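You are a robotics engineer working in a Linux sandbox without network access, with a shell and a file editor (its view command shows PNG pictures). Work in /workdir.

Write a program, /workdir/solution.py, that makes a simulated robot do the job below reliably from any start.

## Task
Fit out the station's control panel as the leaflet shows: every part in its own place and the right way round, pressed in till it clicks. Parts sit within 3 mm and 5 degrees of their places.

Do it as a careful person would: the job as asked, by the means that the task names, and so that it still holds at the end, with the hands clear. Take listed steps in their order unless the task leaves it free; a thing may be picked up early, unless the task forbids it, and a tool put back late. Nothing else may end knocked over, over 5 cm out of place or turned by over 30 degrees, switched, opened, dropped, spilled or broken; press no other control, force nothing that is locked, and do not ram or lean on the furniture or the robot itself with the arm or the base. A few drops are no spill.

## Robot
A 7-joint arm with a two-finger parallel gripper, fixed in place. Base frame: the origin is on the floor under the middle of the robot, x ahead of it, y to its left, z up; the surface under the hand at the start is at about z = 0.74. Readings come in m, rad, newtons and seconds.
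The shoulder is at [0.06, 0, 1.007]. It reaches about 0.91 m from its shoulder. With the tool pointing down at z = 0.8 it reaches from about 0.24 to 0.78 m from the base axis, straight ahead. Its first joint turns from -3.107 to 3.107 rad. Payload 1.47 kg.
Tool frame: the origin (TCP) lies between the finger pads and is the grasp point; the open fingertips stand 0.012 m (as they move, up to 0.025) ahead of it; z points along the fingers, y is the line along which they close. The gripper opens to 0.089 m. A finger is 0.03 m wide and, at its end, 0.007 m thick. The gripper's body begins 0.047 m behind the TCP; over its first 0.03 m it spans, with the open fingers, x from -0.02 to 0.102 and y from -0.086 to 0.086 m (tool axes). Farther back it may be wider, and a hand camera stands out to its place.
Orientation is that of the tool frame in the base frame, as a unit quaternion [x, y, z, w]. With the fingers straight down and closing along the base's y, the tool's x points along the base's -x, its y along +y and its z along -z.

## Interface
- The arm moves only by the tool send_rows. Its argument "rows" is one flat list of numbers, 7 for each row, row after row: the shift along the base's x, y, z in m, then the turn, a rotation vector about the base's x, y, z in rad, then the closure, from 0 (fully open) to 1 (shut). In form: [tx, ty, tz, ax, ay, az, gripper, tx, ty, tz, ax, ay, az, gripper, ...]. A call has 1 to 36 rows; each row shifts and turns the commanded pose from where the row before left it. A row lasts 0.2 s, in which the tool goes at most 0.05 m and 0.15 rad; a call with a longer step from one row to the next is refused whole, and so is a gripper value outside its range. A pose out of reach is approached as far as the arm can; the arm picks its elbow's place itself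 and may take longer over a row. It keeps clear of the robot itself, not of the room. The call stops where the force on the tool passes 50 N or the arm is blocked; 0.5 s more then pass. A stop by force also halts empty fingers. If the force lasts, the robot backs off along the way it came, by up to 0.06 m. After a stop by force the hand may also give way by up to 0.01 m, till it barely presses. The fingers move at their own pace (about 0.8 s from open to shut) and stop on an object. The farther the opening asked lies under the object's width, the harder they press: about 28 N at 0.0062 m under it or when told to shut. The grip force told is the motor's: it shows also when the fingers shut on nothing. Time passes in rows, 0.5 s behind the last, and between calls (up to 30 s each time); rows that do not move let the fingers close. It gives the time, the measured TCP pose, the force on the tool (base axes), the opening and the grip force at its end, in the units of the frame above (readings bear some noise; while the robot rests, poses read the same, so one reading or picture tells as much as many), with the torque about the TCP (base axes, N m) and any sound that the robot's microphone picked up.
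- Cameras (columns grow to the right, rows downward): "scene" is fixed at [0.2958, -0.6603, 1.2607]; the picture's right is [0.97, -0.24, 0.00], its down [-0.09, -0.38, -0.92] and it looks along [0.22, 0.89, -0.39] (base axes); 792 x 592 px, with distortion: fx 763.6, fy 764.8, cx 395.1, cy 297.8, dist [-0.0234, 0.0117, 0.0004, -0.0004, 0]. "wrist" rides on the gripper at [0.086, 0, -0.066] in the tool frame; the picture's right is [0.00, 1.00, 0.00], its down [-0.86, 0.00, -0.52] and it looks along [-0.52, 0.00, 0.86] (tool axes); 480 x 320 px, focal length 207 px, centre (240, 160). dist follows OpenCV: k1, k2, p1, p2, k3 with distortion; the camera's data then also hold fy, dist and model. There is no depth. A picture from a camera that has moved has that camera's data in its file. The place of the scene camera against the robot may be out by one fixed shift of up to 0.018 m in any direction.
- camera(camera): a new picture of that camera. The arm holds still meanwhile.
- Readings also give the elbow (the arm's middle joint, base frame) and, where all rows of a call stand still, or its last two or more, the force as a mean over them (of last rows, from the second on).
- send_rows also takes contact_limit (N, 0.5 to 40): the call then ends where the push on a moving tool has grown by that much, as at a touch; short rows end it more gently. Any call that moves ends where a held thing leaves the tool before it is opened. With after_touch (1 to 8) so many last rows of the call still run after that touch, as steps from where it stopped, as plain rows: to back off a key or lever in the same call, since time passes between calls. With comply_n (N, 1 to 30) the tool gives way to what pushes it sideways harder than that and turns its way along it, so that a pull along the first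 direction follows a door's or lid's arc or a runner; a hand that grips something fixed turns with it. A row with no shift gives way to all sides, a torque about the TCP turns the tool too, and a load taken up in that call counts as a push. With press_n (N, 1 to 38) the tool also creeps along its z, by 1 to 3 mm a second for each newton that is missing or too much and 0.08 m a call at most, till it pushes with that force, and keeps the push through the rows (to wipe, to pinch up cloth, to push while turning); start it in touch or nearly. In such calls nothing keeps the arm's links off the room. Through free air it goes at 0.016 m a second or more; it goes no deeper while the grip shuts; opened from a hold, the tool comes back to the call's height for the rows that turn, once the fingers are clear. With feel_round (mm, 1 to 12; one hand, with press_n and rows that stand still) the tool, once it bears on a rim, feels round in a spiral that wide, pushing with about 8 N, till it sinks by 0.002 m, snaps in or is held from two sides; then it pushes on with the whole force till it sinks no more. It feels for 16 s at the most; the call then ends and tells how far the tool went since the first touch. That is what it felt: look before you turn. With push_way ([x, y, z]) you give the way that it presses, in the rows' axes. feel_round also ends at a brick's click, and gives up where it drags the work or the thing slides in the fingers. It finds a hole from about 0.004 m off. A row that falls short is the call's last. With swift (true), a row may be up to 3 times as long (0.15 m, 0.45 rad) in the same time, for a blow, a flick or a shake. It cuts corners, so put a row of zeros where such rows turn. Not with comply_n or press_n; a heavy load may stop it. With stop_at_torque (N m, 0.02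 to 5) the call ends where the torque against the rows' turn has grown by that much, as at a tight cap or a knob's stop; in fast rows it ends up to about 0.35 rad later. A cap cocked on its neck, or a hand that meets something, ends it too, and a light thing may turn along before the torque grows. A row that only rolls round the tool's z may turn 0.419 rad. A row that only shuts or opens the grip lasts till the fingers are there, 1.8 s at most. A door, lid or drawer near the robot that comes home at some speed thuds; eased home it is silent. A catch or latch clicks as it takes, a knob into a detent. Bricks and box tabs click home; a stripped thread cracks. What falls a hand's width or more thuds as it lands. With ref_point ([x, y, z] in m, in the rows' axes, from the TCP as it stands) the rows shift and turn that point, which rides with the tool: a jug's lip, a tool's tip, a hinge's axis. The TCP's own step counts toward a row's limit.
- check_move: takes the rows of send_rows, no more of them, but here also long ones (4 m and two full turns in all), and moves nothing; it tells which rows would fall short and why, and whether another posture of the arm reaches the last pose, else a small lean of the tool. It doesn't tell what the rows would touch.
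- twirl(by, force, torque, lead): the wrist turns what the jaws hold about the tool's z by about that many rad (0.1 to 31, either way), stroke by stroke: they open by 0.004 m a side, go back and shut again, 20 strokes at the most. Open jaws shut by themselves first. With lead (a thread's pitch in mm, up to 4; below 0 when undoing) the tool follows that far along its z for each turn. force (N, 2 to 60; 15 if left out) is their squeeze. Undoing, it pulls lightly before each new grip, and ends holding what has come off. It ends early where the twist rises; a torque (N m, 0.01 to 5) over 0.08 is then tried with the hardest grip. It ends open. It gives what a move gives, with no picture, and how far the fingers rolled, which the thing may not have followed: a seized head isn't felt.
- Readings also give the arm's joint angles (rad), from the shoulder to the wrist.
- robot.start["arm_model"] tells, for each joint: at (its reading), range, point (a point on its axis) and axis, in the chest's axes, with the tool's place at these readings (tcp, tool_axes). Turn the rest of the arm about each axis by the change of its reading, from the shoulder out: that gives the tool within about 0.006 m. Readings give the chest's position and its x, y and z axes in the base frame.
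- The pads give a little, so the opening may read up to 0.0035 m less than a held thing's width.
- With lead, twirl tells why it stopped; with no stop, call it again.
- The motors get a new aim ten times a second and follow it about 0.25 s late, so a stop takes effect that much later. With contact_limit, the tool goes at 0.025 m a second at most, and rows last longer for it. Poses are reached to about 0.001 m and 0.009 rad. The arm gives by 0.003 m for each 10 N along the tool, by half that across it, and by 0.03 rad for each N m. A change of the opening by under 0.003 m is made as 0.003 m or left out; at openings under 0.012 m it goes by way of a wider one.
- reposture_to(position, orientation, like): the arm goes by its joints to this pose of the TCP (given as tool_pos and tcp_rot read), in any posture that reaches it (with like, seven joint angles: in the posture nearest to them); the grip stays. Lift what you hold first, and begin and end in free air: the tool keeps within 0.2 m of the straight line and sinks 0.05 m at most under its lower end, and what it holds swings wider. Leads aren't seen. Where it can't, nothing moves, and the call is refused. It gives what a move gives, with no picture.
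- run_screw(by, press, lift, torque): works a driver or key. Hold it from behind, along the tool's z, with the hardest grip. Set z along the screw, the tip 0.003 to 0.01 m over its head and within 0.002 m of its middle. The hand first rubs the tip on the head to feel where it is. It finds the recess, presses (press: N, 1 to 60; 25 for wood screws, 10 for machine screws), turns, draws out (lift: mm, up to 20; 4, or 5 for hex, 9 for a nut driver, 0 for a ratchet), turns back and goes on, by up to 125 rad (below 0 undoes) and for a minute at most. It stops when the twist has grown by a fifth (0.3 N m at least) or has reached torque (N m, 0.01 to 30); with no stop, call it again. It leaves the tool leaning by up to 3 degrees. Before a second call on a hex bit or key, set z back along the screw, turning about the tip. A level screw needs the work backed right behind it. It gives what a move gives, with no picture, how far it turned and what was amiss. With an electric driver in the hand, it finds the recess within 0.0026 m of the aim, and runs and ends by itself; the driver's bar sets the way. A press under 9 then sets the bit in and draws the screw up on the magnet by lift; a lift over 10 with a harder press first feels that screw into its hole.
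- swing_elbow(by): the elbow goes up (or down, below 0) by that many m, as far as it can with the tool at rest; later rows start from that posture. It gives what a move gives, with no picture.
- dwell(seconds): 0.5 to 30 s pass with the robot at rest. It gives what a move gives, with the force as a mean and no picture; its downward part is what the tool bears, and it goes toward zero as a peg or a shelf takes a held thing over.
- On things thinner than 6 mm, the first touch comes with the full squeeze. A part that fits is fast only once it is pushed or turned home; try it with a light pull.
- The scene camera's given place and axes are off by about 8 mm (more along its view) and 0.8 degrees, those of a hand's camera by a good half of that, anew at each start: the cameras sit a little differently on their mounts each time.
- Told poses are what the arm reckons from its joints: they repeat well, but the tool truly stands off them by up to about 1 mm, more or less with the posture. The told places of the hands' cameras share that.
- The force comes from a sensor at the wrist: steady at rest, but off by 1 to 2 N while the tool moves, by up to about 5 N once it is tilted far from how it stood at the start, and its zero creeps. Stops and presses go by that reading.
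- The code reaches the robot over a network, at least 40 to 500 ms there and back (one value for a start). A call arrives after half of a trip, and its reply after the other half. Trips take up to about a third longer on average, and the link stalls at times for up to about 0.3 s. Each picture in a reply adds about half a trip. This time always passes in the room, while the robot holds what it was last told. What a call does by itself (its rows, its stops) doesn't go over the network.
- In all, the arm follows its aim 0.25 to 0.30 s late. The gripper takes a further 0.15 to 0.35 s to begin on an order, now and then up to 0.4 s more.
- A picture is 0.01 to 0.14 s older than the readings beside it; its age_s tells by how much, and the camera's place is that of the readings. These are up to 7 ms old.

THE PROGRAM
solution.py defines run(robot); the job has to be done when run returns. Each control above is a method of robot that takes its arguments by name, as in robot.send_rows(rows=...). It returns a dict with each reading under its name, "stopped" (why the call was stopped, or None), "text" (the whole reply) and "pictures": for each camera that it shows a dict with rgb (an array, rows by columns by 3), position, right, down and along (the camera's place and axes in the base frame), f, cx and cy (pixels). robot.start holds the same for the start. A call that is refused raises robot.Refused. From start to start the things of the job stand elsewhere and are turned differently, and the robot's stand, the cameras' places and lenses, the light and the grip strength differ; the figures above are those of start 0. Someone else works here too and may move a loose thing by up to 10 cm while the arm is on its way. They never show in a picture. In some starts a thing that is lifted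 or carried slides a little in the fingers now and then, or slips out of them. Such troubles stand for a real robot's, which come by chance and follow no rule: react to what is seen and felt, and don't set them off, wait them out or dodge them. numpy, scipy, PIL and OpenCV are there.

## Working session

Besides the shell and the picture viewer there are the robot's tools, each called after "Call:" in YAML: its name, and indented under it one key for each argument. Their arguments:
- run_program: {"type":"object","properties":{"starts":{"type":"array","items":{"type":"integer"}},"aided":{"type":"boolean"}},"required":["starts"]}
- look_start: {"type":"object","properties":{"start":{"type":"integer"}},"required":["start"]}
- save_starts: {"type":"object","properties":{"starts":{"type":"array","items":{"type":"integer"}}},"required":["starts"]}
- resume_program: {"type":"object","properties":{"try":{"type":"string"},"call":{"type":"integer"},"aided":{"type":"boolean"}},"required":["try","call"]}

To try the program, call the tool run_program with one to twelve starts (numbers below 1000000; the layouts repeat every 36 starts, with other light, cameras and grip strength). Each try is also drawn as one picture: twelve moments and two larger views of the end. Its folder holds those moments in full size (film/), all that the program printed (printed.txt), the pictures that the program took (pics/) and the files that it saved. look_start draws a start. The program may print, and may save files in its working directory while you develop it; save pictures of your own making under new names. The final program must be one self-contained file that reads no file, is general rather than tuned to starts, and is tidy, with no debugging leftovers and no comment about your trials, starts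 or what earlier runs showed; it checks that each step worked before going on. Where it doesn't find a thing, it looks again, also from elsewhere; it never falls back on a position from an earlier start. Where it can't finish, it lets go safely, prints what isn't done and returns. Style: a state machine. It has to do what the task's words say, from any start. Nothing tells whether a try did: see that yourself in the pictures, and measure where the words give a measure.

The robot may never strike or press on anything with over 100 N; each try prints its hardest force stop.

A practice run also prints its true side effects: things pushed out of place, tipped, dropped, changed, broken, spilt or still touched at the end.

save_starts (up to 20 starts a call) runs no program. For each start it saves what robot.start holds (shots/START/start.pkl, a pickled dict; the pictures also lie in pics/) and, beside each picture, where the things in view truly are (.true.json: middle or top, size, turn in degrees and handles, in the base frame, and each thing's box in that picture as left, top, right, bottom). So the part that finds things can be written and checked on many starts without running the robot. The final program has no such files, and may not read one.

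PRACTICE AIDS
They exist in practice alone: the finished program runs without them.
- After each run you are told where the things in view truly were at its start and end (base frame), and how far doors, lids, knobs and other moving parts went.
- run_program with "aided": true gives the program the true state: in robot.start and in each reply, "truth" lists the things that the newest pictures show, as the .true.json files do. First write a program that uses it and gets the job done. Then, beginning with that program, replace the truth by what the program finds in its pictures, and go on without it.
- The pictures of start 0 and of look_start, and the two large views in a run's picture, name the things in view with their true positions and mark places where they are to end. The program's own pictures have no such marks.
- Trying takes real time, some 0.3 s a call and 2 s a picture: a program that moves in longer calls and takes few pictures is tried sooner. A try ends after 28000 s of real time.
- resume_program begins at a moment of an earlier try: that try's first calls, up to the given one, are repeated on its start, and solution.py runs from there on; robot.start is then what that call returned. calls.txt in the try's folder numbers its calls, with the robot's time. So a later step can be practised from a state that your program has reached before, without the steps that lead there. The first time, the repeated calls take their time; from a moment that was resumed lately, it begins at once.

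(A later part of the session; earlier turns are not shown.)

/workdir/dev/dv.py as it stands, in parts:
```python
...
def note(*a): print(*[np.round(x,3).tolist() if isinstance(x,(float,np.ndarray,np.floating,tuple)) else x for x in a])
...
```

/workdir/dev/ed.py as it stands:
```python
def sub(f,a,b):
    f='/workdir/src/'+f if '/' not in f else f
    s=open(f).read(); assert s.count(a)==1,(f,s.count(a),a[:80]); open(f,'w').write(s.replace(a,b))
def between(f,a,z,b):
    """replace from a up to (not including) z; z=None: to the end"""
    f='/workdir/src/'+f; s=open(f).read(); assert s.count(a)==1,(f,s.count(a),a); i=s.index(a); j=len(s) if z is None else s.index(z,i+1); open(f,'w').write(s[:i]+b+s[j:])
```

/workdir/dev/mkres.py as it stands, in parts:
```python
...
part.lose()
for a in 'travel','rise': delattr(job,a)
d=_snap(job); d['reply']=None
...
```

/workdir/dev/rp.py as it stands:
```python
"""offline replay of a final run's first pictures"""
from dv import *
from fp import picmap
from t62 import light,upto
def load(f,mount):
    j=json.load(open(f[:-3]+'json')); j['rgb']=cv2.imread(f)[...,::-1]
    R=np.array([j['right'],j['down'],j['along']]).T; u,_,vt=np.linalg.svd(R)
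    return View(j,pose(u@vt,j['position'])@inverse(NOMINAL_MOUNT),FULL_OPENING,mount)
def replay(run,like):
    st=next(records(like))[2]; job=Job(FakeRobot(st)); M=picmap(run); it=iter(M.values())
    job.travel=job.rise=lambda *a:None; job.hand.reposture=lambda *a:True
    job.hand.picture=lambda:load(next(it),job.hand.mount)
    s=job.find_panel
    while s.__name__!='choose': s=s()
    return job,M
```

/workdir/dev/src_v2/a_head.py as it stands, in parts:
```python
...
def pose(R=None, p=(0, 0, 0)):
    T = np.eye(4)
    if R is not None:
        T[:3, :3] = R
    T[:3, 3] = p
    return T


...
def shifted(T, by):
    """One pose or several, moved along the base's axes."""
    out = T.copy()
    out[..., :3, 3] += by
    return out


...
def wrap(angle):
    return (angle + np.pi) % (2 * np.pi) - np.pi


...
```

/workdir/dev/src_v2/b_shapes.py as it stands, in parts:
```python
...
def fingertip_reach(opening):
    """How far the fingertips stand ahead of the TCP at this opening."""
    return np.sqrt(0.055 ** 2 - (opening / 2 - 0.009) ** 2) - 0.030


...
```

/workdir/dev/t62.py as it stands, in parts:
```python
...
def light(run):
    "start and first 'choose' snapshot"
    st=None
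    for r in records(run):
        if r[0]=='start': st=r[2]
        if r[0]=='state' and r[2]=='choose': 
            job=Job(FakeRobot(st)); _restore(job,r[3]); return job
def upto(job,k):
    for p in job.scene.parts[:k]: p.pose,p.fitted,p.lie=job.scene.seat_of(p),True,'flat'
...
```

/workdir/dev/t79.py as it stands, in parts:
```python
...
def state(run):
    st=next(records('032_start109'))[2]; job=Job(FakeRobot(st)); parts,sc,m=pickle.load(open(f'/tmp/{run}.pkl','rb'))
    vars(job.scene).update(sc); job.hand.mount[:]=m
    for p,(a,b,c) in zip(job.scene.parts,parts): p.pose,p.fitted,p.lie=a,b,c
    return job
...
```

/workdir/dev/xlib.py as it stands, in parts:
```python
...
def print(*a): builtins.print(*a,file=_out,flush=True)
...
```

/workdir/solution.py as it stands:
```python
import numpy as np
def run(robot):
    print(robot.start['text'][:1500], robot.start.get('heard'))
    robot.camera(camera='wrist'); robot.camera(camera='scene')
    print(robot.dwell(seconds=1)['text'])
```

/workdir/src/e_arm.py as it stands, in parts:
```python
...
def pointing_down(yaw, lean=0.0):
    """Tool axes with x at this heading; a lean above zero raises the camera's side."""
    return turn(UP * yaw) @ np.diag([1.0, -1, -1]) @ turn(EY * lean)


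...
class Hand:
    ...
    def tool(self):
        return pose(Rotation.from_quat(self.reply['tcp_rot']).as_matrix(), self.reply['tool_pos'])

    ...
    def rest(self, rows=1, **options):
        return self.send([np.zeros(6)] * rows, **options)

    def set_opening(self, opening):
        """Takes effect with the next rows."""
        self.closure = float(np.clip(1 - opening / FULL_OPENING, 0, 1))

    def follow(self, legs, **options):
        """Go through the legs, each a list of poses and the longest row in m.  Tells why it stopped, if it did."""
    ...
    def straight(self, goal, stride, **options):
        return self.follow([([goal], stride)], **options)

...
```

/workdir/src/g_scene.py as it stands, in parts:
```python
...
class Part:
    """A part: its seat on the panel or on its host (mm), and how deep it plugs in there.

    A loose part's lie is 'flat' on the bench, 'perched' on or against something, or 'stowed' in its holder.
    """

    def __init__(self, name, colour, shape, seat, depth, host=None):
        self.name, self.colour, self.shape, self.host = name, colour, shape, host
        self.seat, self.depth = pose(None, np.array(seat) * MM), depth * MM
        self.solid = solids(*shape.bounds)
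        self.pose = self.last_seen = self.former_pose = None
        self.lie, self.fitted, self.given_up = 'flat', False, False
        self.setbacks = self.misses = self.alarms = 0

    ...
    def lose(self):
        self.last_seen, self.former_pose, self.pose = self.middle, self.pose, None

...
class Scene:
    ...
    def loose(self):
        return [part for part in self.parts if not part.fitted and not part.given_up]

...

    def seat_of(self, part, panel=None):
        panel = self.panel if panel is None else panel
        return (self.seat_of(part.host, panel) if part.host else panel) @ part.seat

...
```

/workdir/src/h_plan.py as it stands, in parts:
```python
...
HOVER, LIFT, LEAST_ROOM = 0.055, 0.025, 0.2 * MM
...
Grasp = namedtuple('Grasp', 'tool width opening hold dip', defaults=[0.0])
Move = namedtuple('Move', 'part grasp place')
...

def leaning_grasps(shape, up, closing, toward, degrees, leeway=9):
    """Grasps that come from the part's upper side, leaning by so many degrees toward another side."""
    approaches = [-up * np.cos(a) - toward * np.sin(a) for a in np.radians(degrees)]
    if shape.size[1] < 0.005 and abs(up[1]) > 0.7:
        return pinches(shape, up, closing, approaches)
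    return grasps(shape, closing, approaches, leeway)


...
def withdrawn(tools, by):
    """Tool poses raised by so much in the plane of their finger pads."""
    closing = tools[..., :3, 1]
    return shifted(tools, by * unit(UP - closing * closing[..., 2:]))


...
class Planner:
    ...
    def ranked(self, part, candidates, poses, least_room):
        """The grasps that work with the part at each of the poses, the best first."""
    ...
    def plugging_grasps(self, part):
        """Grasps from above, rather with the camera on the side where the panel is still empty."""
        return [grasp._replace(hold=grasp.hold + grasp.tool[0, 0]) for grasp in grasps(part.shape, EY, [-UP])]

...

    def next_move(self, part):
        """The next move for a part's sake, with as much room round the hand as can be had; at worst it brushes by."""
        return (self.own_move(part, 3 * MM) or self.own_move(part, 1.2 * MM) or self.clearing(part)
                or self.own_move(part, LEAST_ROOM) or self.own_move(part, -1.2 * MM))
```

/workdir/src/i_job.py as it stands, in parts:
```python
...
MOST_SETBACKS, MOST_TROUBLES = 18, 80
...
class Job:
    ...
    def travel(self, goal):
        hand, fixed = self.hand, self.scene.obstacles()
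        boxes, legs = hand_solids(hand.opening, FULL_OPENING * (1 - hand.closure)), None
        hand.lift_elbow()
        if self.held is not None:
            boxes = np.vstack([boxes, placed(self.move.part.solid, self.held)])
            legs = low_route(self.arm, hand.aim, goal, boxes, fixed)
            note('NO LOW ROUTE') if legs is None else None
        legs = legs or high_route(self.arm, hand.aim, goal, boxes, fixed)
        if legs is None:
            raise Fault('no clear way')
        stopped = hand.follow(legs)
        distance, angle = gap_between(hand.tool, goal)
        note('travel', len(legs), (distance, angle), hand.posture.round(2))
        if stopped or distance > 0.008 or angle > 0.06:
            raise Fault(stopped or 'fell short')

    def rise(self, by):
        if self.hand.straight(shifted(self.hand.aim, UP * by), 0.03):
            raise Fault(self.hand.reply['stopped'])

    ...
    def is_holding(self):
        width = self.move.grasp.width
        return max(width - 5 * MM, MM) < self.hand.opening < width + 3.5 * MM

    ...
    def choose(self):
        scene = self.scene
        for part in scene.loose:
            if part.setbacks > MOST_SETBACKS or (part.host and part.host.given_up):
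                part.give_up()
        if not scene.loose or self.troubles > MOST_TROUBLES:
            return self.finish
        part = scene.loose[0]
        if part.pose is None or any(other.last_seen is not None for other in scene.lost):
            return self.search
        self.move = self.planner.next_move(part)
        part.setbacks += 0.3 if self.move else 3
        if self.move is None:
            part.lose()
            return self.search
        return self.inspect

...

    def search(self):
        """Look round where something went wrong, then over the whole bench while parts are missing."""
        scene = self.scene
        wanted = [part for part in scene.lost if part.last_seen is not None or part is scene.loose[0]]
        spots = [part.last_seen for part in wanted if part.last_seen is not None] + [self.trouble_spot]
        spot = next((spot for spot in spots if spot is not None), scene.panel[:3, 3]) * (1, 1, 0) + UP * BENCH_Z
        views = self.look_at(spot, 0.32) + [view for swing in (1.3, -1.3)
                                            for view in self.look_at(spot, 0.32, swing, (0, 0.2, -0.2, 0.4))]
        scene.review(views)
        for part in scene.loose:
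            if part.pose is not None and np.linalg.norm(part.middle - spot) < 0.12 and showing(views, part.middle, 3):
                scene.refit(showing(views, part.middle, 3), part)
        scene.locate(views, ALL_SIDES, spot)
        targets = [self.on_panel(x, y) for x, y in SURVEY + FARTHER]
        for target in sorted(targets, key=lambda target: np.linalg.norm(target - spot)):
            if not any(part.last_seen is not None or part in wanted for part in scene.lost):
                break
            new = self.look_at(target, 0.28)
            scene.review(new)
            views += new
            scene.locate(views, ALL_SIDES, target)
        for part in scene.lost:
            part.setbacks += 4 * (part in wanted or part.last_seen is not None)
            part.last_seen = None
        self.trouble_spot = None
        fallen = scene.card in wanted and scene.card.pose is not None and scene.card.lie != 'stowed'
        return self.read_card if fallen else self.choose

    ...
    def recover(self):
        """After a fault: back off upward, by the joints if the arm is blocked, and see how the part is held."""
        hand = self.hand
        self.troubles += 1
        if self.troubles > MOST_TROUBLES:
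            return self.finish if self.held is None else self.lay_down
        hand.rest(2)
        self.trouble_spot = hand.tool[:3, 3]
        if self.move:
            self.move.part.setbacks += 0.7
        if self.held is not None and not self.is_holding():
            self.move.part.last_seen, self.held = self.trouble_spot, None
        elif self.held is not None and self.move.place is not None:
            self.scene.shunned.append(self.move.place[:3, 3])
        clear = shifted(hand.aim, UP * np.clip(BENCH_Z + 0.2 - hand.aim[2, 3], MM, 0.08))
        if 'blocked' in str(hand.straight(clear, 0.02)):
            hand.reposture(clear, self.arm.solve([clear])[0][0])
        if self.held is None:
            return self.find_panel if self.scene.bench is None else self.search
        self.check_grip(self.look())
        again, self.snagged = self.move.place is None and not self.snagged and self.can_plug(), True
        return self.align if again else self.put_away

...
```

```bash
cd /workdir; python - <<'EOF'
import glob,re,collections
C=collections.defaultdict(collections.Counter); E=collections.defaultdict(list)
for f in glob.glob('runs/0[12]*_start*/printed.txt'):
    name=None
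    for l in open(f):
        m=re.search(r'move (.*?) (flat|perched|stowed)',l)
        if m: name=m.group(1); name=re.sub(r' of the.*| \d$|^(purple|yellow|white) ','',name)
        m=re.search(r'press (\d+) .*True$',l.strip())
        if m: C[name][int(m.group(1))]+=1
        if re.search(r'touch .*True$',l.strip()): C[name][0]+=1
for k,v in C.items(): print(k,sorted(v.items()))
EOF
cat dev/wrap.py
```

```text
# ================= development harness
import pickle as _pk, time as _tm, traceback as _tb, base64 as _b64
_out=open('out.txt','w'); _log=open('log.pkl','wb'); _N=[_FIRST]; _T0=_tm.time(); _CLK=[0]
def _f(x):
    if isinstance(x,(float,np.floating)): return f'{x:.4g}' if abs(x)<0.1 else f'{x:.2f}'
    if isinstance(x,(tuple,list,np.ndarray)): return '['+' '.join(_f(y) if not isinstance(y,(float,np.floating)) else f'{round(float(y),3):g}' for y in x)+']'
    return str(x)
def note(*a): print('   ',*map(_f,a),file=_out,flush=True)
def _snap(job):
    s=job.scene; P=s.parts
    return dict(parts=[{k:v for k,v in vars(p).items() if k not in('shape','host','solid','seat','depth','name','colour')} for p in P],
        scene={k:getattr(s,k) for k in('panel','leaflet','holder','bench','gain','shunned')},mount=job.hand.mount.copy(),closure=job.hand.closure,aim=job.hand.aim,
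        job={k:v for k,v in vars(job).items() if k not in('hand','arm','scene','planner','views','move')},
        move=job.move and (P.index(job.move.part),tuple(job.move.grasp),job.move.place),reply={k:v for k,v in job.hand.reply.items() if k not in('pictures','truth')})
def _restore(job,d):
    job.scene.card.lie='stowed'
    for p,v in zip(job.scene.parts,d['parts']): vars(p).update(v)
    vars(job.scene).update(d['scene']); job.hand.mount[:]=d['mount']; job.hand.closure=d['closure']; vars(job).update(d['job']); job.hand.reply=d['reply']; job.hand.aim=d['aim']
    if d['move']: job.move=Move(job.scene.parts[d['move'][0]],Grasp(*d['move'][1]),d['move'][2])
def mark(job,state):
    _NOW[:]=job,state.__name__
    print(f'#{_N[0]} {state.__name__} t={_CLK[0]:.0f} real={_tm.time()-_T0:.0f}',file=_out,flush=True)
    _pk.dump(('state',_N[0],state.__name__,_snap(job)),_log); _log.flush()
    if _STOP and state.__name__=='choose' and sum(p.fitted for p in job.scene.parts)>=_STOP: raise SystemExit
_NOW=[None,None]; _follow=Hand.follow
def _follow_or_drop(self,legs,**o):
    job,state=_NOW; k=job.move and job.scene.parts.index(job.move.part)
    if job.held is not None and state=='align' and k in _DROPS and not o and len(legs)>1 and len(legs[-2][0])>3:
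        chain=legs[-2][0]; rng=np.random.default_rng([k,_SEED,int(1e4*abs(job.scene.panel[0,3]))])
        at=np.array([carry(inverse(job.scene.panel)@T@job.held,job.move.part.shape.middle) for T in chain])
        over=np.flatnonzero((np.abs(at[:,0])<0.165)&(np.abs(at[:,1])<0.115)) if _DROPS[k]=='p' else np.arange(1,3)
        n=max(1,rng.choice(over))
        if _DROPS.pop(k)=='p' and rng.random()>_CHANCE: return _follow(self,legs,**o)
        _follow(self,legs[:-2]+[(chain[:n],0.035)])
        self.set_opening(job.move.grasp.width+0.01); self.send([np.r_[0,0,0,rng.normal(0,0.04,3).clip(-.08,.08)]]*3)
        note('TEST DROP',job.move.part.name,at[n-1]); raise Fault('test drop')
    return _follow(self,legs,**o)
Hand.follow=_follow_or_drop
class _Rob:
    def __init__(s,r): s.r=r; s.start=r.start; s.Refused=r.Refused; s.job=None
    def __getattr__(s,name):
        def f(**k):
            _N[0]+=1; r=getattr(s.r,name)(**k); _CLK[0]=r.get('clock',_CLK[0])
            if name=='camera':
                _pk.dump(('pic',_N[0],r['pictures'],_snap(s.job),r.get('truth')),_log); _log.flush()
            else: _pk.dump(('call',_N[0],name,k,{a:b for a,b in r.items() if a not in('pictures','truth')}),_log)
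            if r.get('heard') and r['heard']!='snap': note('SOUND',r['heard'])
            return r
        return f
def run(robot):
    rob=_Rob(robot); snap=_RESUME and _pk.loads(_b64.b64decode(_RESUME))
    if snap: rob.start=snap['start']
    _pk.dump(('start',0,{k:v for k,v in rob.start.items() if k!='pictures'}),_log)
    job=rob.job=Job(rob); state='find_panel'
    if snap: _restore(job,snap); state=snap['state']
    try: job.run(getattr(job,state))
    except SystemExit: pass
    except Exception: print(_tb.format_exc(),file=_out,flush=True); raise
    finally: _log.flush()
```

```bash
cd /workdir; python - <<'EOF'
import glob,re,collections
C=collections.defaultdict(collections.Counter)
for f in glob.glob('runs/0[123]*_start*/out.txt'):
    name=None
    for l in open(f):
        m=re.search(r'move (.*?) (flat|perched|stowed)',l)
        if m: name=m.group(1); name=re.sub(r' of the.*| \d$|^(purple|yellow|white) ','',name)
        m=re.search(r'press (\d+) .*True$',l.strip())
        if m: C[name][int(m.group(1))]+=1
        if re.search(r'touch .*True$',l.strip()): C[name][0]+=1
for k,v in C.items(): print(k,sorted(v.items()))
EOF
grep -h eased runs/032_start109/out.txt | head -20
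```

```text
power module [(18, 63)]
processor module [(18, 62), (27, 1)]
input module [(18, 65), (27, 1)]
output module [(18, 61), (27, 3)]
analogue module [(18, 61), (27, 2)]
end module [(18, 62), (27, 1)]
terminal block [(10, 38), (18, 184), (27, 4)]
memory card [(10, 56), (18, 1)]
relay [(27, 248)]
fuse carrier [(18, 182)]
None [(10, 22), (18, 259), (27, 80), (36, 3)]
    eased [-0.278 -0.356 -0.248] [0.149 -0.078 -0.089] [1.7 2.1 3.3]
```

```bash
cd /workdir; cat > /tmp/e3.py <<'EOF'
import sys; sys.path.insert(0,'dev')
from ed import sub
sub('g_scene.py','''    A loose part's lie is 'flat' on the bench, 'perched' on or against something, or 'stowed' in its holder.
''','''    A loose part's lie is 'flat' on the bench, 'perched' on or against something, or 'stowed' in its holder.
    A fitted part is shaken if a mishap close by may have loosened it.
''')
sub('g_scene.py','''        self.lie, self.fitted, self.given_up = 'flat', False, False
''','''        self.lie, self.fitted, self.shaken, self.given_up = 'flat', False, False, False
''')
sub('g_scene.py','''    def seat_of(self, part, panel=None):''','''    def shake(self, spot):
        """Note a mishap: the fitted parts near it are shaken, of each stack the upper one."""
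        hosts = [part.host for part in self.parts if part.fitted]
        for part in self.parts:
            if part.fitted and part not in hosts and np.linalg.norm((part.middle - spot)[:2]) < 0.07:
                part.shaken = True

    def seat_of(self, part, panel=None):''')
sub('h_plan.py','''def leaning_grasps(''','''def pokes(shape):
    """Poses of the shut hand in a part's frame, with one fingertip on about the middle of its top."""
    height = shape.bounds[1, 2] + fingertip_reach(0)
    return [Grasp(pose(pointing_down(yaw), (x * MM, 3.5 * MM, height)), 0, 0, -abs(x) / 10)
            for yaw in (0, np.pi) for x in (0, -3, 3, 6)]


def leaning_grasps(''')
sub('h_plan.py','''    def next_move(self, part):''','''    def pressing(self):
        """A move that presses on a shaken part, if there is one with room for the hand."""
        moves = (Move(part, grasp, None) for part in self.scene.parts if part.shaken
                 for grasp in self.ranked(part, pokes(part.shape), [part.pose], 2 * MM))
        return next(moves, None)

    def next_move(self, part):''')
sub('i_job.py','''        if not scene.loose or self.troubles > MOST_TROUBLES:
            return self.finish
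        part = scene.loose[0]
        if part.pose is None or any(other.last_seen is not None for other in scene.lost):
            return self.search
        self.move = self.planner.next_move(part)
''','''        if self.troubles > MOST_TROUBLES:
            return self.finish
        if any(part.last_seen is not None or part is scene.loose[0] for part in scene.lost):
            return self.search
        self.move = self.planner.pressing()
        if self.move or not scene.loose:
            return self.press_home if self.move else self.finish
        part = scene.loose[0]
        self.move = self.planner.next_move(part)
''')
sub('i_job.py','''    def search(self):''','''    def press_home(self):
        """Press a shaken part in with the shut fingers.  Unless its top is then where it belongs, it is loose again."""
        (part, grasp, _), hand = self.move, self.hand
        goal, part.shaken = part.pose @ grasp.tool, False
        hand.set_opening(grasp.opening)
        self.travel(shifted(goal, UP * LIFT))
        hand.straight(shifted(goal, -UP * 5 * MM), 0.003, contact_limit=4)
        note('poke', part.name, 1000 * (hand.tool[:3, 3] - goal[:3, 3]), hand.reply['stopped'])
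        if hand.reply['stopped'] and hand.tool[2, 3] - goal[2, 3] < part.depth:
            for force in 15, 30, 15, 4:
                hand.rest(5, press_n=force, comply_n=4)
                note('poked', force, 1000 * (hand.tool[:3, 3] - goal[:3, 3]), hand.reply['wrist_force'], hand.reply.get('heard'))
        if abs(hand.tool[2, 3] - goal[2, 3]) > 2.5 * MM:
            part.fitted = False
            part.lose()
        self.rise(HOVER)
        return self.choose

    def search(self):''')
sub('i_job.py','''        if self.held is not None and not self.is_holding():
            self.move.part.last_seen, self.held = self.trouble_spot, None
        elif self.held is not None and self.move.place is not None:
            self.scene.shunned.append(self.move.place[:3, 3])
''','''        if self.held is not None:
            self.scene.shake(self.trouble_spot)
            if not self.is_holding():
                self.move.part.last_seen, self.held = self.trouble_spot, None
            elif self.move.place is not None:
                self.scene.shunned.append(self.move.place[:3, 3])
''')
EOF
python /tmp/e3.py; python dev/build.py final; awk 'length>120' solution.py
cat > dev/t90.py <<'EOF'
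from t62 import *
import dv
dv.note=lambda *a:None
for run in sys.argv[1:]:
    job=light(run); s=job.scene; out=[]
    for k in range(18):
      for n in sorted({k+1,18}):
        job2=job
        for p in s.parts: p.fitted=p.shaken=False; p.pose=None
        upto(job,n)
        p=s.parts[k]
        if any(q.host is p and q.fitted for q in s.parts): continue
        p.shaken=True; m=job.planner.pressing()
        out.append(None if m is None else round(m.grasp.tool[0,3]*1000))
    print(run,out)
EOF
ls runs | grep -E '^0(28|29|30|32)_' | head -30; python dev/t90.py 032_start109 $(ls runs/02[89]_*/log.pkl runs/030_*/log.pkl | cut -d/ -f2 | head -8)
```

```text
028_start98
029_start98
030_start98
032_start109
032_start109 [0, 3, 6, 6, 6, 6, 6, 0, 0, 0, 0, 3, 0, 3, 3, 0, 0, 0, 0, 0, 0, 0, 0, 0, 0, 0, 0, 0, 0, 0]
028_start98 [0, 3, 6, 6, 6, 6, 6, 0, 0, 0, 0, 3, 0, 3, 3, 0, 0, 0, 0, 0, 0, 0, 0, 0, 0, 0, 0, 0, 0, 0]
030_start98 [0, 3, 6, 6, 6, 6, 6, 0, 0, 0, 0, 3, 0, 3, 3, 0, 0, 0, 0, 0, 0, 0, 0, 0, 0, 0, 0, 0, 0, 0]
```

```bash
cd /workdir; python - <<'EOF'
s=open('dev/mkres.py').read()
if 'SHAKE' not in s:
    s=s.replace("for a in 'travel','rise'","if os.environ.get('SHAKE'): s.shake(np.array(eval(os.environ['SHAKE'])))\nfor a in 'travel','rise'")
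    open('dev/mkres.py','w').write(s)
s=open('dev/wrap.py').read()
if '_SHOOK' not in s:
    s=s.replace("_NOW=[None,None]","""    if _SEED==77 and state.__name__=='choose':
        n=sum(p.fitted for p in job.scene.parts)
        if n in(6,18) and n not in _SHOOK:
            _SHOOK.append(n)
            for p in job.scene.parts:
                if p.fitted: job.scene.shake(p.middle)
_SHOOK=[]; _NOW=[None,None]""")
    open('dev/wrap.py','w').write(s)
EOF
SHAKE='[0.426,0.4867,0.9]' python dev/mkres.py 041_start150 97 1 3 98 100 102 | head -5
```

```text
processor module flat [0.2583 0.5829 0.7654]
input module flat [0.1743 0.4491 0.7536]
output module flat [0.1918 0.7124 0.7539]
analogue module flat [0.2484 0.3735 0.7539]
end module flat [0.2991 0.3131 0.7519]
```

Call:
resume_program:
  try: "041_start150"
  call: 97

```text
start 150: the program ran to its end; ended at 419 s after 71 calls; force stops 0; side effects: none; picture: runs/045_start150/film.png
truly, at the start (base frame, m): power module middle [0.187, 0.58, 0.761], turned 120.0 degrees; processor module middle [0.305, 0.593, 0.761], turned -160.0 degrees; input module middle [0.174, 0.449, 0.754], turned 21.0 degrees; output module middle [0.244, 0.652, 0.754], turned 46.0 degrees; analogue module middle [0.248, 0.373, 0.754], turned 45.0 degrees; end module middle [0.299, 0.312, 0.752], turned -8.0 degrees; orange terminal block middle [0.277, 0.249, 0.748], turned -135.0 degrees; green terminal block middle [0.545, 0.198, 0.748], turned 123.0 degrees; red terminal block middle [0.704, 0.134, 0.748], turned 22.0 degrees; blue terminal block middle [0.736, 0.068, 0.748], turned -8.0 degrees; memory card middle [0.421, 0.209, 0.76], turned -45.0 degrees; plug-in relay middle [0.432, 0.131, 0.751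], turned -31.0 degrees; plug-in relay middle [0.371, 0.239, 0.751], turned 164.0 degrees; plug-in relay middle [0.585, 0.069, 0.751], turned -103.0 degrees; plug-in relay middle [0.647, 0.291, 0.751], turned -54.0 degrees; purple fuse carrier middle [0.848, 0.294, 0.747], turned 100.0 degrees
truly, at the end (base frame, m): power module middle [0.434, 0.481, 0.797], turned -46.0 degrees; processor module middle [0.465, 0.45, 0.799], turned -45.0 degrees; input module middle [0.491, 0.423, 0.796], turned -45.0 degrees; output module middle [0.192, 0.712, 0.754], turned -37.0 degrees; analogue module middle [0.248, 0.373, 0.754], turned 45.0 degrees; end module middle [0.299, 0.312, 0.752], turned -8.0 degrees; orange terminal block middle [0.277, 0.249, 0.748], turned -135.0 degrees; green terminal block middle [0.545, 0.198, 0.748], turned 123.0 degrees; red terminal block middle [0.704, 0.134, 0.748], turned 22.0 degrees; blue terminal block middle [0.736, 0.068, 0.748], turned -8.0 degrees; memory card middle [0.421, 0.209, 0.76], turned -45.0 degrees; plug-in relay middle [0.432, 0.131, 0.751], turned -31.0 degrees; plug-in relay middle [0.371, 0.239, 0.751], turned 164.0 degrees; plug-in relay middle [0.585, 0.069, 0.751], turned -103.0 degrees; plug-in relay middle [0.647, 0.291, 0.751], turned -54.0 degrees; purple fuse carrier middle [0.848, 0.294, 0.747], turned 100.0 degrees
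```

```bash
cd /workdir; grep -nE 'poke|press_home|SOUND|FAULT|verify' runs/045_start150/out.txt; SEED=77 python dev/build.py dev
```

```text
7:#103 press_home t=268 real=13
9:    poke power module [-0.007 0.377 3.187] stopped in row 11: the force on the tool changed by as much as was asked; the commanded pose now lies on the row's line, as far along as the tool got
10:    poked 15 [-1.007 3.977 2.087] [-3.7 -0.8 13.9] None
11:    poked 30 [-3.607 7.177 0.487] [-5.8 -0.5 29] None
12:    poked 15 [-5.107 5.277 -0.113] [-1.9 2.9 14.3] None
13:    poked 4 [-5.407 3.377 0.487] [0.6 2.4 4.1] None
46:    verify 1.51
79:    verify 2.48
```

Call:
run_program:
  starts: [150,160]

```text
start 150: the program ran to its end; ended at 1823 s after 812 calls; force stops 0; side effects: none; picture: runs/046_start150/film.png
truly, at the start (base frame, m): power module middle [0.187, 0.58, 0.761], turned 120.0 degrees; processor module middle [0.305, 0.593, 0.761], turned -160.0 degrees; input module middle [0.174, 0.449, 0.754], turned 21.0 degrees; output module middle [0.244, 0.652, 0.754], turned 46.0 degrees; analogue module middle [0.248, 0.373, 0.754], turned 45.0 degrees; end module middle [0.299, 0.312, 0.752], turned -8.0 degrees; orange terminal block middle [0.277, 0.249, 0.748], turned -135.0 degrees; green terminal block middle [0.545, 0.198, 0.748], turned 123.0 degrees; red terminal block middle [0.704, 0.134, 0.748], turned 22.0 degrees; blue terminal block middle [0.736, 0.068, 0.748], turned -8.0 degrees; memory card middle [0.421, 0.209, 0.76], turned -45.0 degrees; plug-in relay middle [0.432, 0.131, 0.751], turned -31.0 degrees; plug-in relay middle [0.371, 0.239, 0.751], turned 164.0 degrees; plug-in relay middle [0.585, 0.069, 0.751], turned -103.0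 degrees; plug-in relay middle [0.647, 0.291, 0.751], turned -54.0 degrees; purple fuse carrier middle [0.848, 0.294, 0.747], turned 100.0 degrees
truly, at the end (base frame, m): power module middle [0.434, 0.481, 0.796], turned -45.0 degrees; processor module middle [0.465, 0.45, 0.799], turned -45.0 degrees; input module middle [0.491, 0.424, 0.796], turned -45.0 degrees; output module middle [0.513, 0.402, 0.796], turned -45.0 degrees; analogue module middle [0.534, 0.381, 0.796], turned -45.0 degrees; end module middle [0.554, 0.361, 0.783], turned -45.0 degrees; orange terminal block middle [0.438, 0.484, 0.834], turned -45.0 degrees; green terminal block middle [0.495, 0.427, 0.834], turned -45.0 degrees; red terminal block middle [0.516, 0.406, 0.834], turned -45.0 degrees; blue terminal block middle [0.537, 0.385, 0.834], turned -45.0 degrees; memory card middle [0.469, 0.454, 0.837], turned -45.0 degrees; plug-in relay middle [0.397, 0.38, 0.792], turned -45.0 degrees; plug-in relay middle [0.337, 0.439, 0.792], turned -45.0 degrees; plug-in relay middle [0.367, 0.409, 0.792], turned -45.0 degrees; plug-in relay middle [0.426, 0.35, 0.792], turned -45.0 degrees; purple fuse carrier middle [0.463, 0.313, 0.781], turned -45.0 degrees
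The panel is fitted out.

start 160: the program ran to its end; ended at 2069 s after 811 calls; force stops 0; side effects: none; picture: runs/046_start160/film.png
truly, at the start (base frame, m): power module middle [0.715, 0.15, 0.761], turned 140.0 degrees; processor module middle [0.459, 0.342, 0.761], turned -40.0 degrees; input module middle [0.359, 0.116, 0.754], turned -179.0 degrees; output module middle [0.342, 0.268, 0.754], turned 1.0 degrees; analogue module middle [0.615, 0.193, 0.754], turned 44.0 degrees; end module middle [0.315, 0.185, 0.752], turned 117.0 degrees; orange terminal block middle [0.655, -0.214, 0.748], turned 74.0 degrees; green terminal block middle [0.533, -0.318, 0.748], turned 33.0 degrees; red terminal block middle [0.534, -0.244, 0.748], turned 122.0 degrees; blue terminal block middle [0.387, -0.285, 0.748], turned -126.0 degrees; memory card middle [0.345, -0.15, 0.76], turned -90.0 degrees; plug-in relay middle [0.345, 0.016, 0.751], turned 65.0 degrees; plug-in relay middle [0.529, -0.431, 0.751], turned 17.0 degrees; plug-in relay middle [0.342, -0.08, 0.751], turned -151.0 degrees; plug-in relay middle [0.385, -0.36, 0.751], turned -180.0 degrees; purple fuse carrier middle [0.626, -0.292, 0.747], turned -175.0 degrees
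truly, at the end (base frame, m): power module middle [0.547, 0.033, 0.797], turned -90.0 degrees; processor module middle [0.547, -0.011, 0.799], turned -90.0 degrees; input module middle [0.547, -0.048, 0.796], turned -90.0 degrees; output module middle [0.547, -0.078, 0.796], turned -90.0 degrees; analogue module middle [0.547, -0.108, 0.796], turned -90.0 degrees; end module middle [0.547, -0.136, 0.783], turned -90.0 degrees; orange terminal block middle [0.552, 0.033, 0.834], turned -90.0 degrees; green terminal block middle [0.552, -0.048, 0.834], turned -90.0 degrees; red terminal block middle [0.552, -0.078, 0.834], turned -90.0 degrees; blue terminal block middle [0.552, -0.108, 0.834], turned -90.0 degrees; memory card middle [0.552, -0.011, 0.837], turned -90.0 degrees; plug-in relay middle [0.449, 0.03, 0.792], turned -90.0 degrees; plug-in relay middle [0.449, -0.012, 0.792], turned -90.0 degrees; plug-in relay middle [0.449, -0.054, 0.792], turned -90.0 degrees; plug-in relay middle [0.449, 0.072, 0.792], turned -90.0 degrees; purple fuse carrier middle [0.449, -0.106, 0.781], turned -90.0 degrees
The panel is fitted out.
```

```bash
cd /workdir; for r in 150 160; do echo == $r; grep -E 'poke|SOUND|FAULT' runs/046_start$r/out.txt | cut -c1-90 | grep -v 'poked 15'; done; sed -n 30,46p runs/045_start150/out.txt | cut -c1-150
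```

```text
== 150
    poke power module [0.24 -0.278 0.555] stopped in row 12: the force on the tool changed
    poked 30 [0.84 0.322 0.355] [-2.7 -4.2 27.8] None
    poked 4 [-1.26 -1.878 0.255] [1.8 1.7 4.6] None
    poke processor module [0.023 -0.127 1.155] stopped in row 11: the force on the tool ch
    poked 30 [0.423 0.073 0.955] [-3.7 -4.2 28] None
    poked 4 [-1.877 -1.927 0.955] [2.1 1.3 4.5] None
    poke analogue module [0.327 0.541 0.455] stopped in row 12: the force on the tool chan
    poked 30 [0.227 0.541 -0.045] [-3 -3.2 27.1] None
    poked 4 [-1.873 -0.859 0.455] [2.5 1.3 4.2] None
    poke end module [-0.063 -0.851 0.495] stopped in row 12: the force on the tool changed
    poked 30 [0.137 -0.851 0.195] [-4.5 -3.6 28.3] None
    poked 4 [-1.863 -2.351 0.495] [2.4 0.5 4.9] None
    SOUND thud
    FAULT Fault('stopped in row 23: the held thing left the tool; the commanded pose is no
    FAULT Fault('stopped in row 3: the held thing left the tool; the commanded pose is now
    FAULT Fault('stopped in row 5: the held thing left the tool; the commanded pose is now
    poke end module [-0.063 0.349 0.295] stopped in row 12: the force on the tool changed 
    poked 30 [0.037 0.149 0.095] [-2.5 -2.1 26.7] None
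    poked 4 [-1.863 -1.151 0.395] [2.7 0.6 4.2] None
    poke terminal block of the power module [0.183 0.411 0.455] stopped in row 11: the for
    poked 30 [1.383 1.611 0.355] [-3.9 -4.7 29.2] None
    poked 4 [-1.017 -1.389 0.155] [1.7 1.2 4.4] None
    poke terminal block of the input module [-0.165 -0.185 0.255] stopped in row 12: the f
    poked 30 [0.635 0.715 0.155] [-3.1 -3.5 28.8] None
    poked 4 [-1.765 -1.185 0.555] [2.6 1.3 4.8] None
    poke terminal block of the output module [0.833 -0.462 0.455] stopped in row 12: the f
    poked 30 [1.433 0.038 0.255] [-3.1 -3.3 28] None
    poked 4 [-1.167 -2.262 0.255] [2.6 1.1 4] None
    poke terminal block of the analogue module [0.01 0.484 0.255] stopped in row 12: the f
    poked 30 [1.31 1.484 0.355] [-4.2 -3.3 29.3] None
    poked 4 [-1.39 -1.016 0.255] [1.7 0.8 4.7] None
    poke memory card [0.685 1.139 0.255] stopped in row 12: the force on the tool changed 
    poked 30 [5.185 4.939 -2.445] [-1.9 -2.8 28.9] None
    poked 4 [1.185 1.439 -0.345] [-0.3 -0.5 5] None
    poke relay 1 [0.414 0.316 -1.545] stopped in row 12: the force on the tool changed by 
    poked 30 [0.314 0.416 -1.645] [-2.4 -3.9 26.9] None
    poked 4 [-0.586 -1.684 -1.445] [1.3 2 5.6] None
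    poke relay 2 [-0.07 0.329 -1.445] stopped in row 12: the force on the tool changed by 
    poked 30 [-0.37 0.329 -1.545] [-1.9 -2.6 28.1] None
    poked 4 [-2.27 -2.371 -1.445] [1.9 1.9 4.3] None
    poke relay 3 [0.247 0.242 -1.345] stopped in row 12: the force on the tool changed by 
    poked 30 [0.047 0.442 -1.445] [-2.6 -2.3 27.1] None
    poked 4 [-1.253 -1.058 -1.345] [1.4 1 4.8] None
    poke relay 4 [-0.237 0.556 -1.545] stopped in row 12: the force on the tool changed by
    poked 30 [-0.237 0.356 -1.645] [-2.7 -3.1 27.1] None
    poked 4 [-2.637 -1.744 -1.345] [2.1 1.1 3.7] None
    poke purple fuse carrier [0.011 0.343 0.255] stopped in row 11: the force on the tool 
    poked 30 [-0.089 0.143 -0.145] [-2.3 -3.4 27.8] None
    poked 4 [-2.189 -1.757 0.455] [2.6 1.5 4.7] None
    poke yellow fuse carrier [-0.218 -0.303 0.255] stopped in row 11: the force on the too
    poked 30 [-0.218 -0.103 -0.245] [-3 -3.1 27] None
    poked 4 [-2.418 -1.703 0.455] [2 1.4 4] None
    poke white fuse carrier [-0.048 0.85 0.355] stopped in row 11: the force on the tool c
    poked 30 [-0.348 0.75 -0.045] [-3.3 -2.6 27.2] None
    poked 4 [-2.248 -0.45 0.255] [2.5 1.1 4.5] None
== 160
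    poke power module [0.12 -0.585 0.045] stopped in row 12: the force on the tool changed
    poked 30 [0.12 -0.585 -0.355] [-5.4 -1 28.4] None
    poked 4 [-3.78 -0.685 0.045] [1.5 0 4.3] None
    poke processor module [0.53 -0.685 0.645] stopped in row 12: the force on the tool cha
    poked 30 [0.93 -0.585 0.345] [-5.6 0.4 28.4] None
    poked 4 [-3.27 -0.185 0.545] [1.2 -0.4 3.9] None
    poke analogue module [-0.447 -0.485 0.145] stopped in row 12: the force on the tool ch
    poked 30 [-0.247 -0.685 -0.355] [-4.9 0.9 28.6] None
    poked 4 [-3.547 0.015 -0.055] [1.6 -0.4 4.3] None
    poke end module [0.359 0.215 0.085] stopped in row 12: the force on the tool changed b
    poked 30 [0.359 0.015 -0.215] [-4.5 0.9 27.4] None
    poked 4 [-2.741 0.815 -0.115] [1.4 -0.3 4.1] None
    FAULT Fault('the fingers did not close on the part')
    FAULT Fault('stopped in row 9: the held thing left the tool; the commanded pose is now
    poke end module [-0.041 -0.685 0.085] stopped in row 12: the force on the tool changed
    poked 30 [-0.241 -0.885 -0.215] [-5 1.2 27.6] None
    poked 4 [-3.241 0.115 -0.015] [2.3 -1.7 3.9] None
    poke terminal block of the power module [-0.079 -0.384 -0.055] stopped in row 11: the 
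    poked 30 [2.921 -0.584 0.145] [-6.4 -1.2 29.3] None
    poked 4 [-1.879 -0.584 -0.155] [-1.1 -0.3 5.6] None
    poke terminal block of the input module [0.738 -0.084 0.045] stopped in row 12: the fo
    poked 30 [2.638 -0.284 -0.055] [-5.3 0.2 29] None
    poked 4 [-1.262 -0.184 -0.055] [1.8 -0.3 3.5] None
    poke terminal block of the output module [0.445 0.516 -0.055] stopped in row 12: the f
    poked 30 [1.945 0.516 -0.155] [-5.1 -0.3 28.4] None
    poked 4 [-1.555 1.316 0.045] [2 -1.1 3.8] None
    poke terminal block of the analogue module [-0.448 0.216 0.045] stopped in row 12: the
    poked 30 [0.952 0.216 -0.055] [-4.9 0.1 27.6] None
    poked 4 [-1.948 1.016 -0.155] [2.2 -1.1 4] None
    poke memory card [0.53 0.016 -0.355] stopped in row 13: the force on the tool changed 
    poked 30 [7.23 -0.384 -2.955] [-4.3 -0.8 29.5] None
    poked 4 [1.83 -0.284 -0.855] [-1.5 -1.4 4.4] None
    poke relay 1 [0.912 0.094 -2.055] stopped in row 12: the force on the tool changed by 
    poked 30 [0.812 0.194 -2.155] [-4 -1.6 26.4] None
    poked 4 [-2.188 -0.306 -1.755] [1.3 0.2 3.8] None
    poke relay 2 [0.421 -0.406 -1.855] stopped in row 13: the force on the tool changed by
    poked 30 [0.521 -0.506 -1.955] [-4.4 -0.4 26.3] None
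    poked 4 [-2.279 -0.806 -1.855] [2.1 -0.1 4.7] None
    poke relay 3 [-0.069 -0.006 -1.855] stopped in row 13: the force on the tool changed b
    poked 30 [-0.169 -0.006 -1.955] [-3.3 0.2 26.5] None
    poked 4 [-2.469 -0.206 -1.955] [2.3 -0.9 3.4] None
    poke relay 4 [0.44 0.494 -2.055] stopped in row 12: the force on the tool changed by a
    poked 30 [0.44 0.494 -2.255] [-4.1 0.2 27.9] None
    poked 4 [-2.56 0.494 -1.955] [1.5 -1.4 3.9] None
    poke purple fuse carrier [-0.649 -0.006 -0.055] stopped in row 11: the force on the to
    poked 30 [-0.649 -0.006 -0.455] [-4 0.2 26.8] None
    poked 4 [-3.149 0.794 -0.155] [1.5 -1.6 3.3] None
    poke yellow fuse carrier [0.458 0.494 -0.055] stopped in row 12: the force on the tool
    poked 30 [0.358 0.394 -0.455] [-4.7 -0.1 27.1] None
    poked 4 [-2.042 1.594 -0.055] [2.3 -2.1 4.5] None
    poke white fuse carrier [-0.035 -0.006 -0.055] stopped in row 12: the force on the too
    poked 30 [-0.235 -0.306 -0.355] [-5.7 1.6 28.8] None
    poked 4 [-3.435 0.994 -0.155] [1 -1.1 3.6] None
    refit processor module flat [0.001 0.003] [0 0 1] 1.61 0.89
#124 take t=316 real=44
    down [0.08 0.04 -0.821] 0.0021
    width 0.05 0.05006 27.80
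#127 align t=323 real=47
    travel 2 [0.001 0.003] [0.97 0.53 -0.18 1.54 0.1 1.08 1.56]
    grip 0.82 [0.432 -0.305 -0.106] 0.03096 [0.84 0.6 0.5] 
    seat [-0.635 -0.288 -0.041] 0.92 off [0.783 0.991 73.387] [-0.016 -0.179 0.074]
    grip 0.88 [0.346 -0.311 0.003] 0.06488 [0.66 0.44 0.43] 
    seat [-0.766 -0.494 0.006] 0.78 off [0.094 0.593 11.539] [-0.017 -0.18 -0.037]
#131 plug t=332 real=52
    touch [-0.259 -0.326 7.139] False
    press 10 [-0.344 -0.262 4.244] [0.195 -0.092 -0.037] [-1.2 -1.8 6.3] False
    press 18 [-0.132 -0.191 -0.556] [0.195 -0.092 -0.037] [-1 -1.6 11.4] True
    eased [-0.192 -0.336 -0.553] [0.045 -0.03 -0.037] [2.5 2 2.8]
#136 release t=341 real=58
    verify 1.51
```

```bash
cd /workdir; sed -n 7,16p runs/045_start150/out.txt | cut -c1-100; python dev/build.py resume 045_start150 111 - 0 2>&1 | tail -1; cat >> solution.py <<'EOF'
def _choose(self):
    hand,part=self.hand,self.scene.parts[0]
    grasp=self.planner.ranked(part,self.planner.plugging_grasps(part),[part.pose],MM)[0]
    hand.set_opening(grasp.opening); goal=part.pose@grasp.tool
    self.travel(withdrawn(goal,HOVER)); hand.follow([([goal],0.005)],contact_limit=6)
    hand.set_opening(grasp.width-8*MM); hand.rest()
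    for k in range(5):
        r=hand.straight(shifted(hand.aim,UP*0.012),0.002,contact_limit=6)
        print(k,1000*(hand.tool[:3,3]-goal[:3,3]),hand.reply['wrist_force'],hand.reply.get('heard'),bool(r))
        if not r: break
Job.choose=_choose; _choose.__name__='choose'
EOF
```

```text
#103 press_home t=268 real=13
    travel 1 [0.001 0.007] [1.21 0.61 -0.39 1.51 0.25 1.08 1.54]
    poke power module [-0.007 0.377 3.187] stopped in row 11: the force on the tool changed by as mu
    poked 15 [-1.007 3.977 2.087] [-3.7 -0.8 13.9] None
    poked 30 [-3.607 7.177 0.487] [-5.8 -0.5 29] None
    poked 15 [-5.107 5.277 -0.113] [-1.9 2.9 14.3] None
    poked 4 [-5.407 3.377 0.487] [0.6 2.4 4.1] None
#110 choose t=284 real=23
#110 inspect t=284 real=24
    move processor module flat [0 1 0] [0 0 1] 2.60
IndexError: list index out of range
```

```bash
cd /workdir; python dev/build.py resume 045_start150 110 choose 0 2>&1 | tail -1; cat >> solution.py <<'EOF'
def _choose(self):
    hand,part=self.hand,self.scene.parts[0]
    grasp=self.planner.ranked(part,self.planner.plugging_grasps(part),[part.pose],MM)[0]
    hand.set_opening(grasp.opening); goal=part.pose@grasp.tool
    self.travel(withdrawn(goal,HOVER)); hand.follow([([goal],0.005)],contact_limit=6)
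    hand.set_opening(grasp.width-8*MM); hand.rest()
    for k in 5,9,14,20,28:
        r=hand.straight(shifted(hand.aim,UP*0.012),0.002,contact_limit=k)
        print(k,1000*(hand.tool[:3,3]-goal[:3,3]),hand.reply['wrist_force'],hand.reply.get('heard'),bool(r))
        if not r: break
Job.choose=_choose; _choose.__name__='choose'
EOF
```

```text
(no output)
```

Call:
resume_program:
  try: "045_start150"
  call: 110

```text
start 150: the program ran to its end; ended at 298 s after 6 calls; force stops 0; side effects: plc power is still touched; picture: runs/047_start150/film.png
truly, at the start (base frame, m): power module middle [0.187, 0.58, 0.761], turned 120.0 degrees; processor module middle [0.305, 0.593, 0.761], turned -160.0 degrees; input module middle [0.174, 0.449, 0.754], turned 21.0 degrees; output module middle [0.244, 0.652, 0.754], turned 46.0 degrees; analogue module middle [0.248, 0.373, 0.754], turned 45.0 degrees; end module middle [0.299, 0.312, 0.752], turned -8.0 degrees; orange terminal block middle [0.277, 0.249, 0.748], turned -135.0 degrees; green terminal block middle [0.545, 0.198, 0.748], turned 123.0 degrees; red terminal block middle [0.704, 0.134, 0.748], turned 22.0 degrees; blue terminal block middle [0.736, 0.068, 0.748], turned -8.0 degrees; memory card middle [0.421, 0.209, 0.76], turned -45.0 degrees; plug-in relay middle [0.432, 0.131, 0.751], turned -31.0 degrees; plug-in relay middle [0.371, 0.239, 0.751], turned 164.0 degrees; plug-in relay middle [0.585, 0.069, 0.751], turned -103.0 degrees; plug-in relay middle [0.647, 0.291, 0.751], turned -54.0 degrees; purple fuse carrier middle [0.848, 0.294, 0.747], turned 100.0 degrees
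truly, at the end (base frame, m): power module middle [0.435, 0.481, 0.809], turned -45.0 degrees; processor module middle [0.257, 0.582, 0.765], turned 47.0 degrees; input module middle [0.174, 0.449, 0.754], turned 21.0 degrees; output module middle [0.192, 0.712, 0.754], turned -37.0 degrees; analogue module middle [0.248, 0.373, 0.754], turned 45.0 degrees; end module middle [0.299, 0.312, 0.752], turned -8.0 degrees; orange terminal block middle [0.277, 0.249, 0.748], turned -135.0 degrees; green terminal block middle [0.545, 0.198, 0.748], turned 123.0 degrees; red terminal block middle [0.704, 0.134, 0.748], turned 22.0 degrees; blue terminal block middle [0.736, 0.068, 0.748], turned -8.0 degrees; memory card middle [0.421, 0.209, 0.76], turned -45.0 degrees; plug-in relay middle [0.432, 0.131, 0.751], turned -31.0 degrees; plug-in relay middle [0.371, 0.239, 0.751], turned 164.0 degrees; plug-in relay middle [0.585, 0.069, 0.751], turned -103.0 degrees; plug-in relay middle [0.647, 0.291, 0.751], turned -54.0 degrees; purple fuse carrier middle [0.848, 0.294, 0.747], turned 100.0 degrees
5 [-0.6526387  -0.87020696  0.63360992] [0.1, 0.0, -0.2] None True
9 [-0.6526387  -0.97020696  0.73360992] [-1.3, -1.1, -0.2] None True
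14 [-0.1526387  -0.07020696 13.23360992] [0.0, -0.6, -1.1] pop False
```

```bash
cd /workdir; grep -h -A4 'poke memory' runs/046_*/out.txt | cut -c1-80; cat > /tmp/e4.py <<'EOF'
import sys; sys.path.insert(0,'dev')
from ed import sub
sub('i_job.py','''            for force in 15, 30, 15, 4:
''','''            for force in (12, 4) if part is self.scene.card else (15, 30, 15, 4):
''')
sub('i_job.py','''        hand.straight(shifted(goal, -UP * 5 * MM), 0.003, contact_limit=4)''','''        hand.straight(shifted(goal, -UP * 7 * MM), 0.003, contact_limit=4)''')
sub('i_job.py','''        if abs(hand.tool[2, 3] - goal[2, 3]) > 2.5 * MM:
''','''        if not -4.5 * MM < hand.tool[2, 3] - goal[2, 3] < 2.5 * MM:
''')
EOF
python /tmp/e4.py; python dev/build.py final; awk 'length>120' solution.py; cp solution.py dev/final_v6.py; grep -n -A22 'def press_home' solution.py; grep -n -A22 'def choose' solution.py
```

```text
    poke memory card [0.685 1.139 0.255] stopped in row 12: the force on the too
    poked 15 [3.085 3.239 -1.145] [-0.4 -0.6 14.1] None
    poked 30 [5.185 4.939 -2.445] [-1.9 -2.8 28.9] None
    poked 15 [3.185 3.239 -1.345] [-0.6 -0.4 15.8] None
    poked 4 [1.185 1.439 -0.345] [-0.3 -0.5 5] None
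--
    poke memory card [0.53 0.016 -0.355] stopped in row 13: the force on the too
    poked 15 [4.53 -0.184 -1.655] [-2.4 -0.3 15.6] None
    poked 30 [7.23 -0.384 -2.955] [-4.3 -0.8 29.5] None
    poked 15 [4.23 -0.484 -1.855] [-1.2 -1.1 14.4] None
    poked 4 [1.83 -0.284 -0.855] [-1.5 -1.4 4.4] None
1960:    def press_home(self):
1961-        """Press a shaken part in with the shut fingers.  Unless its top is then where it belongs, it is loose again."""
1962-        (part, grasp, _), hand = self.move, self.hand
1963-        goal, part.shaken = part.pose @ grasp.tool, False
1964-        hand.set_opening(grasp.opening)
1965-        self.travel(shifted(goal, UP * LIFT))
1966-        hand.straight(shifted(goal, -UP * 7 * MM), 0.003, contact_limit=4)
1967-        if hand.reply['stopped'] and hand.tool[2, 3] - goal[2, 3] < part.depth:
1968-            for force in (12, 4) if part is self.scene.card else (15, 30, 15, 4):
1969-                hand.rest(5, press_n=force, comply_n=4)
1970-        if not -4.5 * MM < hand.tool[2, 3] - goal[2, 3] < 2.5 * MM:
1971-            part.fitted = False
1972-            part.lose()
1973-        self.rise(HOVER)
1974-        return self.choose
1975-
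1976-    def search(self):
1977-        """Look round where something went wrong, then over the whole bench while parts are missing."""
1978-        scene = self.scene
1979-        wanted = [part for part in scene.lost if part.last_seen is not None or part is scene.loose[0]]
1980-        spots = [part.last_seen for part in wanted if part.last_seen is not None] + [self.trouble_spot]
1981-        spot = next((spot for spot in spots if spot is not None), scene.panel[:3, 3]) * (1, 1, 0) + UP * BENCH_Z
1982-        views = self.look_at(spot, 0.32) + [view for swing in (1.3, -1.3)
1802:    def choose(self):
1803-        scene = self.scene
1804-        for part in scene.loose:
1805-            if part.setbacks > MOST_SETBACKS or (part.host and part.host.given_up):
1806-                part.give_up()
1807-        if self.troubles > MOST_TROUBLES:
1808-            return self.finish
1809-        if any(part.last_seen is not None or part is scene.loose[0] for part in scene.lost):
1810-            return self.search
1811-        self.move = self.planner.pressing()
1812-        if self.move or not scene.loose:
1813-            return self.press_home if self.move else self.finish
1814-        part = scene.loose[0]
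1815-        self.move = self.planner.next_move(part)
1816-        part.setbacks += 0.3 if self.move else 3
1817-        if self.move is None:
1818-            part.lose()
1819-            return self.search
1820-        return self.inspect
1821-
1822-    def inspect(self):
1823-        scene, (part, grasp, _), believed = self.scene, self.move, self.move.part.pose
1824-        cramped = not self.planner.works(part, grasp, believed, MM)
```

```bash
cd /workdir; cat > /tmp/e5.py <<'EOF'
import sys; sys.path.insert(0,'dev')
from ed import sub
sub('h_plan.py','''with one fingertip on about the middle of its top."""''','''with the fingertips on about the middle of its top."""''')
sub('h_plan.py','''(x * MM, 3.5 * MM, height)''','''(x * MM, 0, height)''')
EOF
python /tmp/e5.py; grep -B2 'poke terminal block of the power' runs/046_start160/out.txt | head -3; N=$(grep -B2 'poke end module' runs/046_start160/out.txt | grep press_home | tail -1 | sed 's/#\([0-9]*\).*/\1/'); echo $N; python dev/build.py resume 046_start160 $N choose 0
```

```text
#716 press_home t=1838 real=1116
    travel 3 [0.001 0.007] [0.4 0.18 -0.35 2.05 0.08 0.92 1.58]
    poke terminal block of the power module [-0.079 -0.384 -0.055] stopped in row 11: the force on the tool changed by as much as was asked; the commanded pose now lies on the row's line, as far along as the tool got
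709
```

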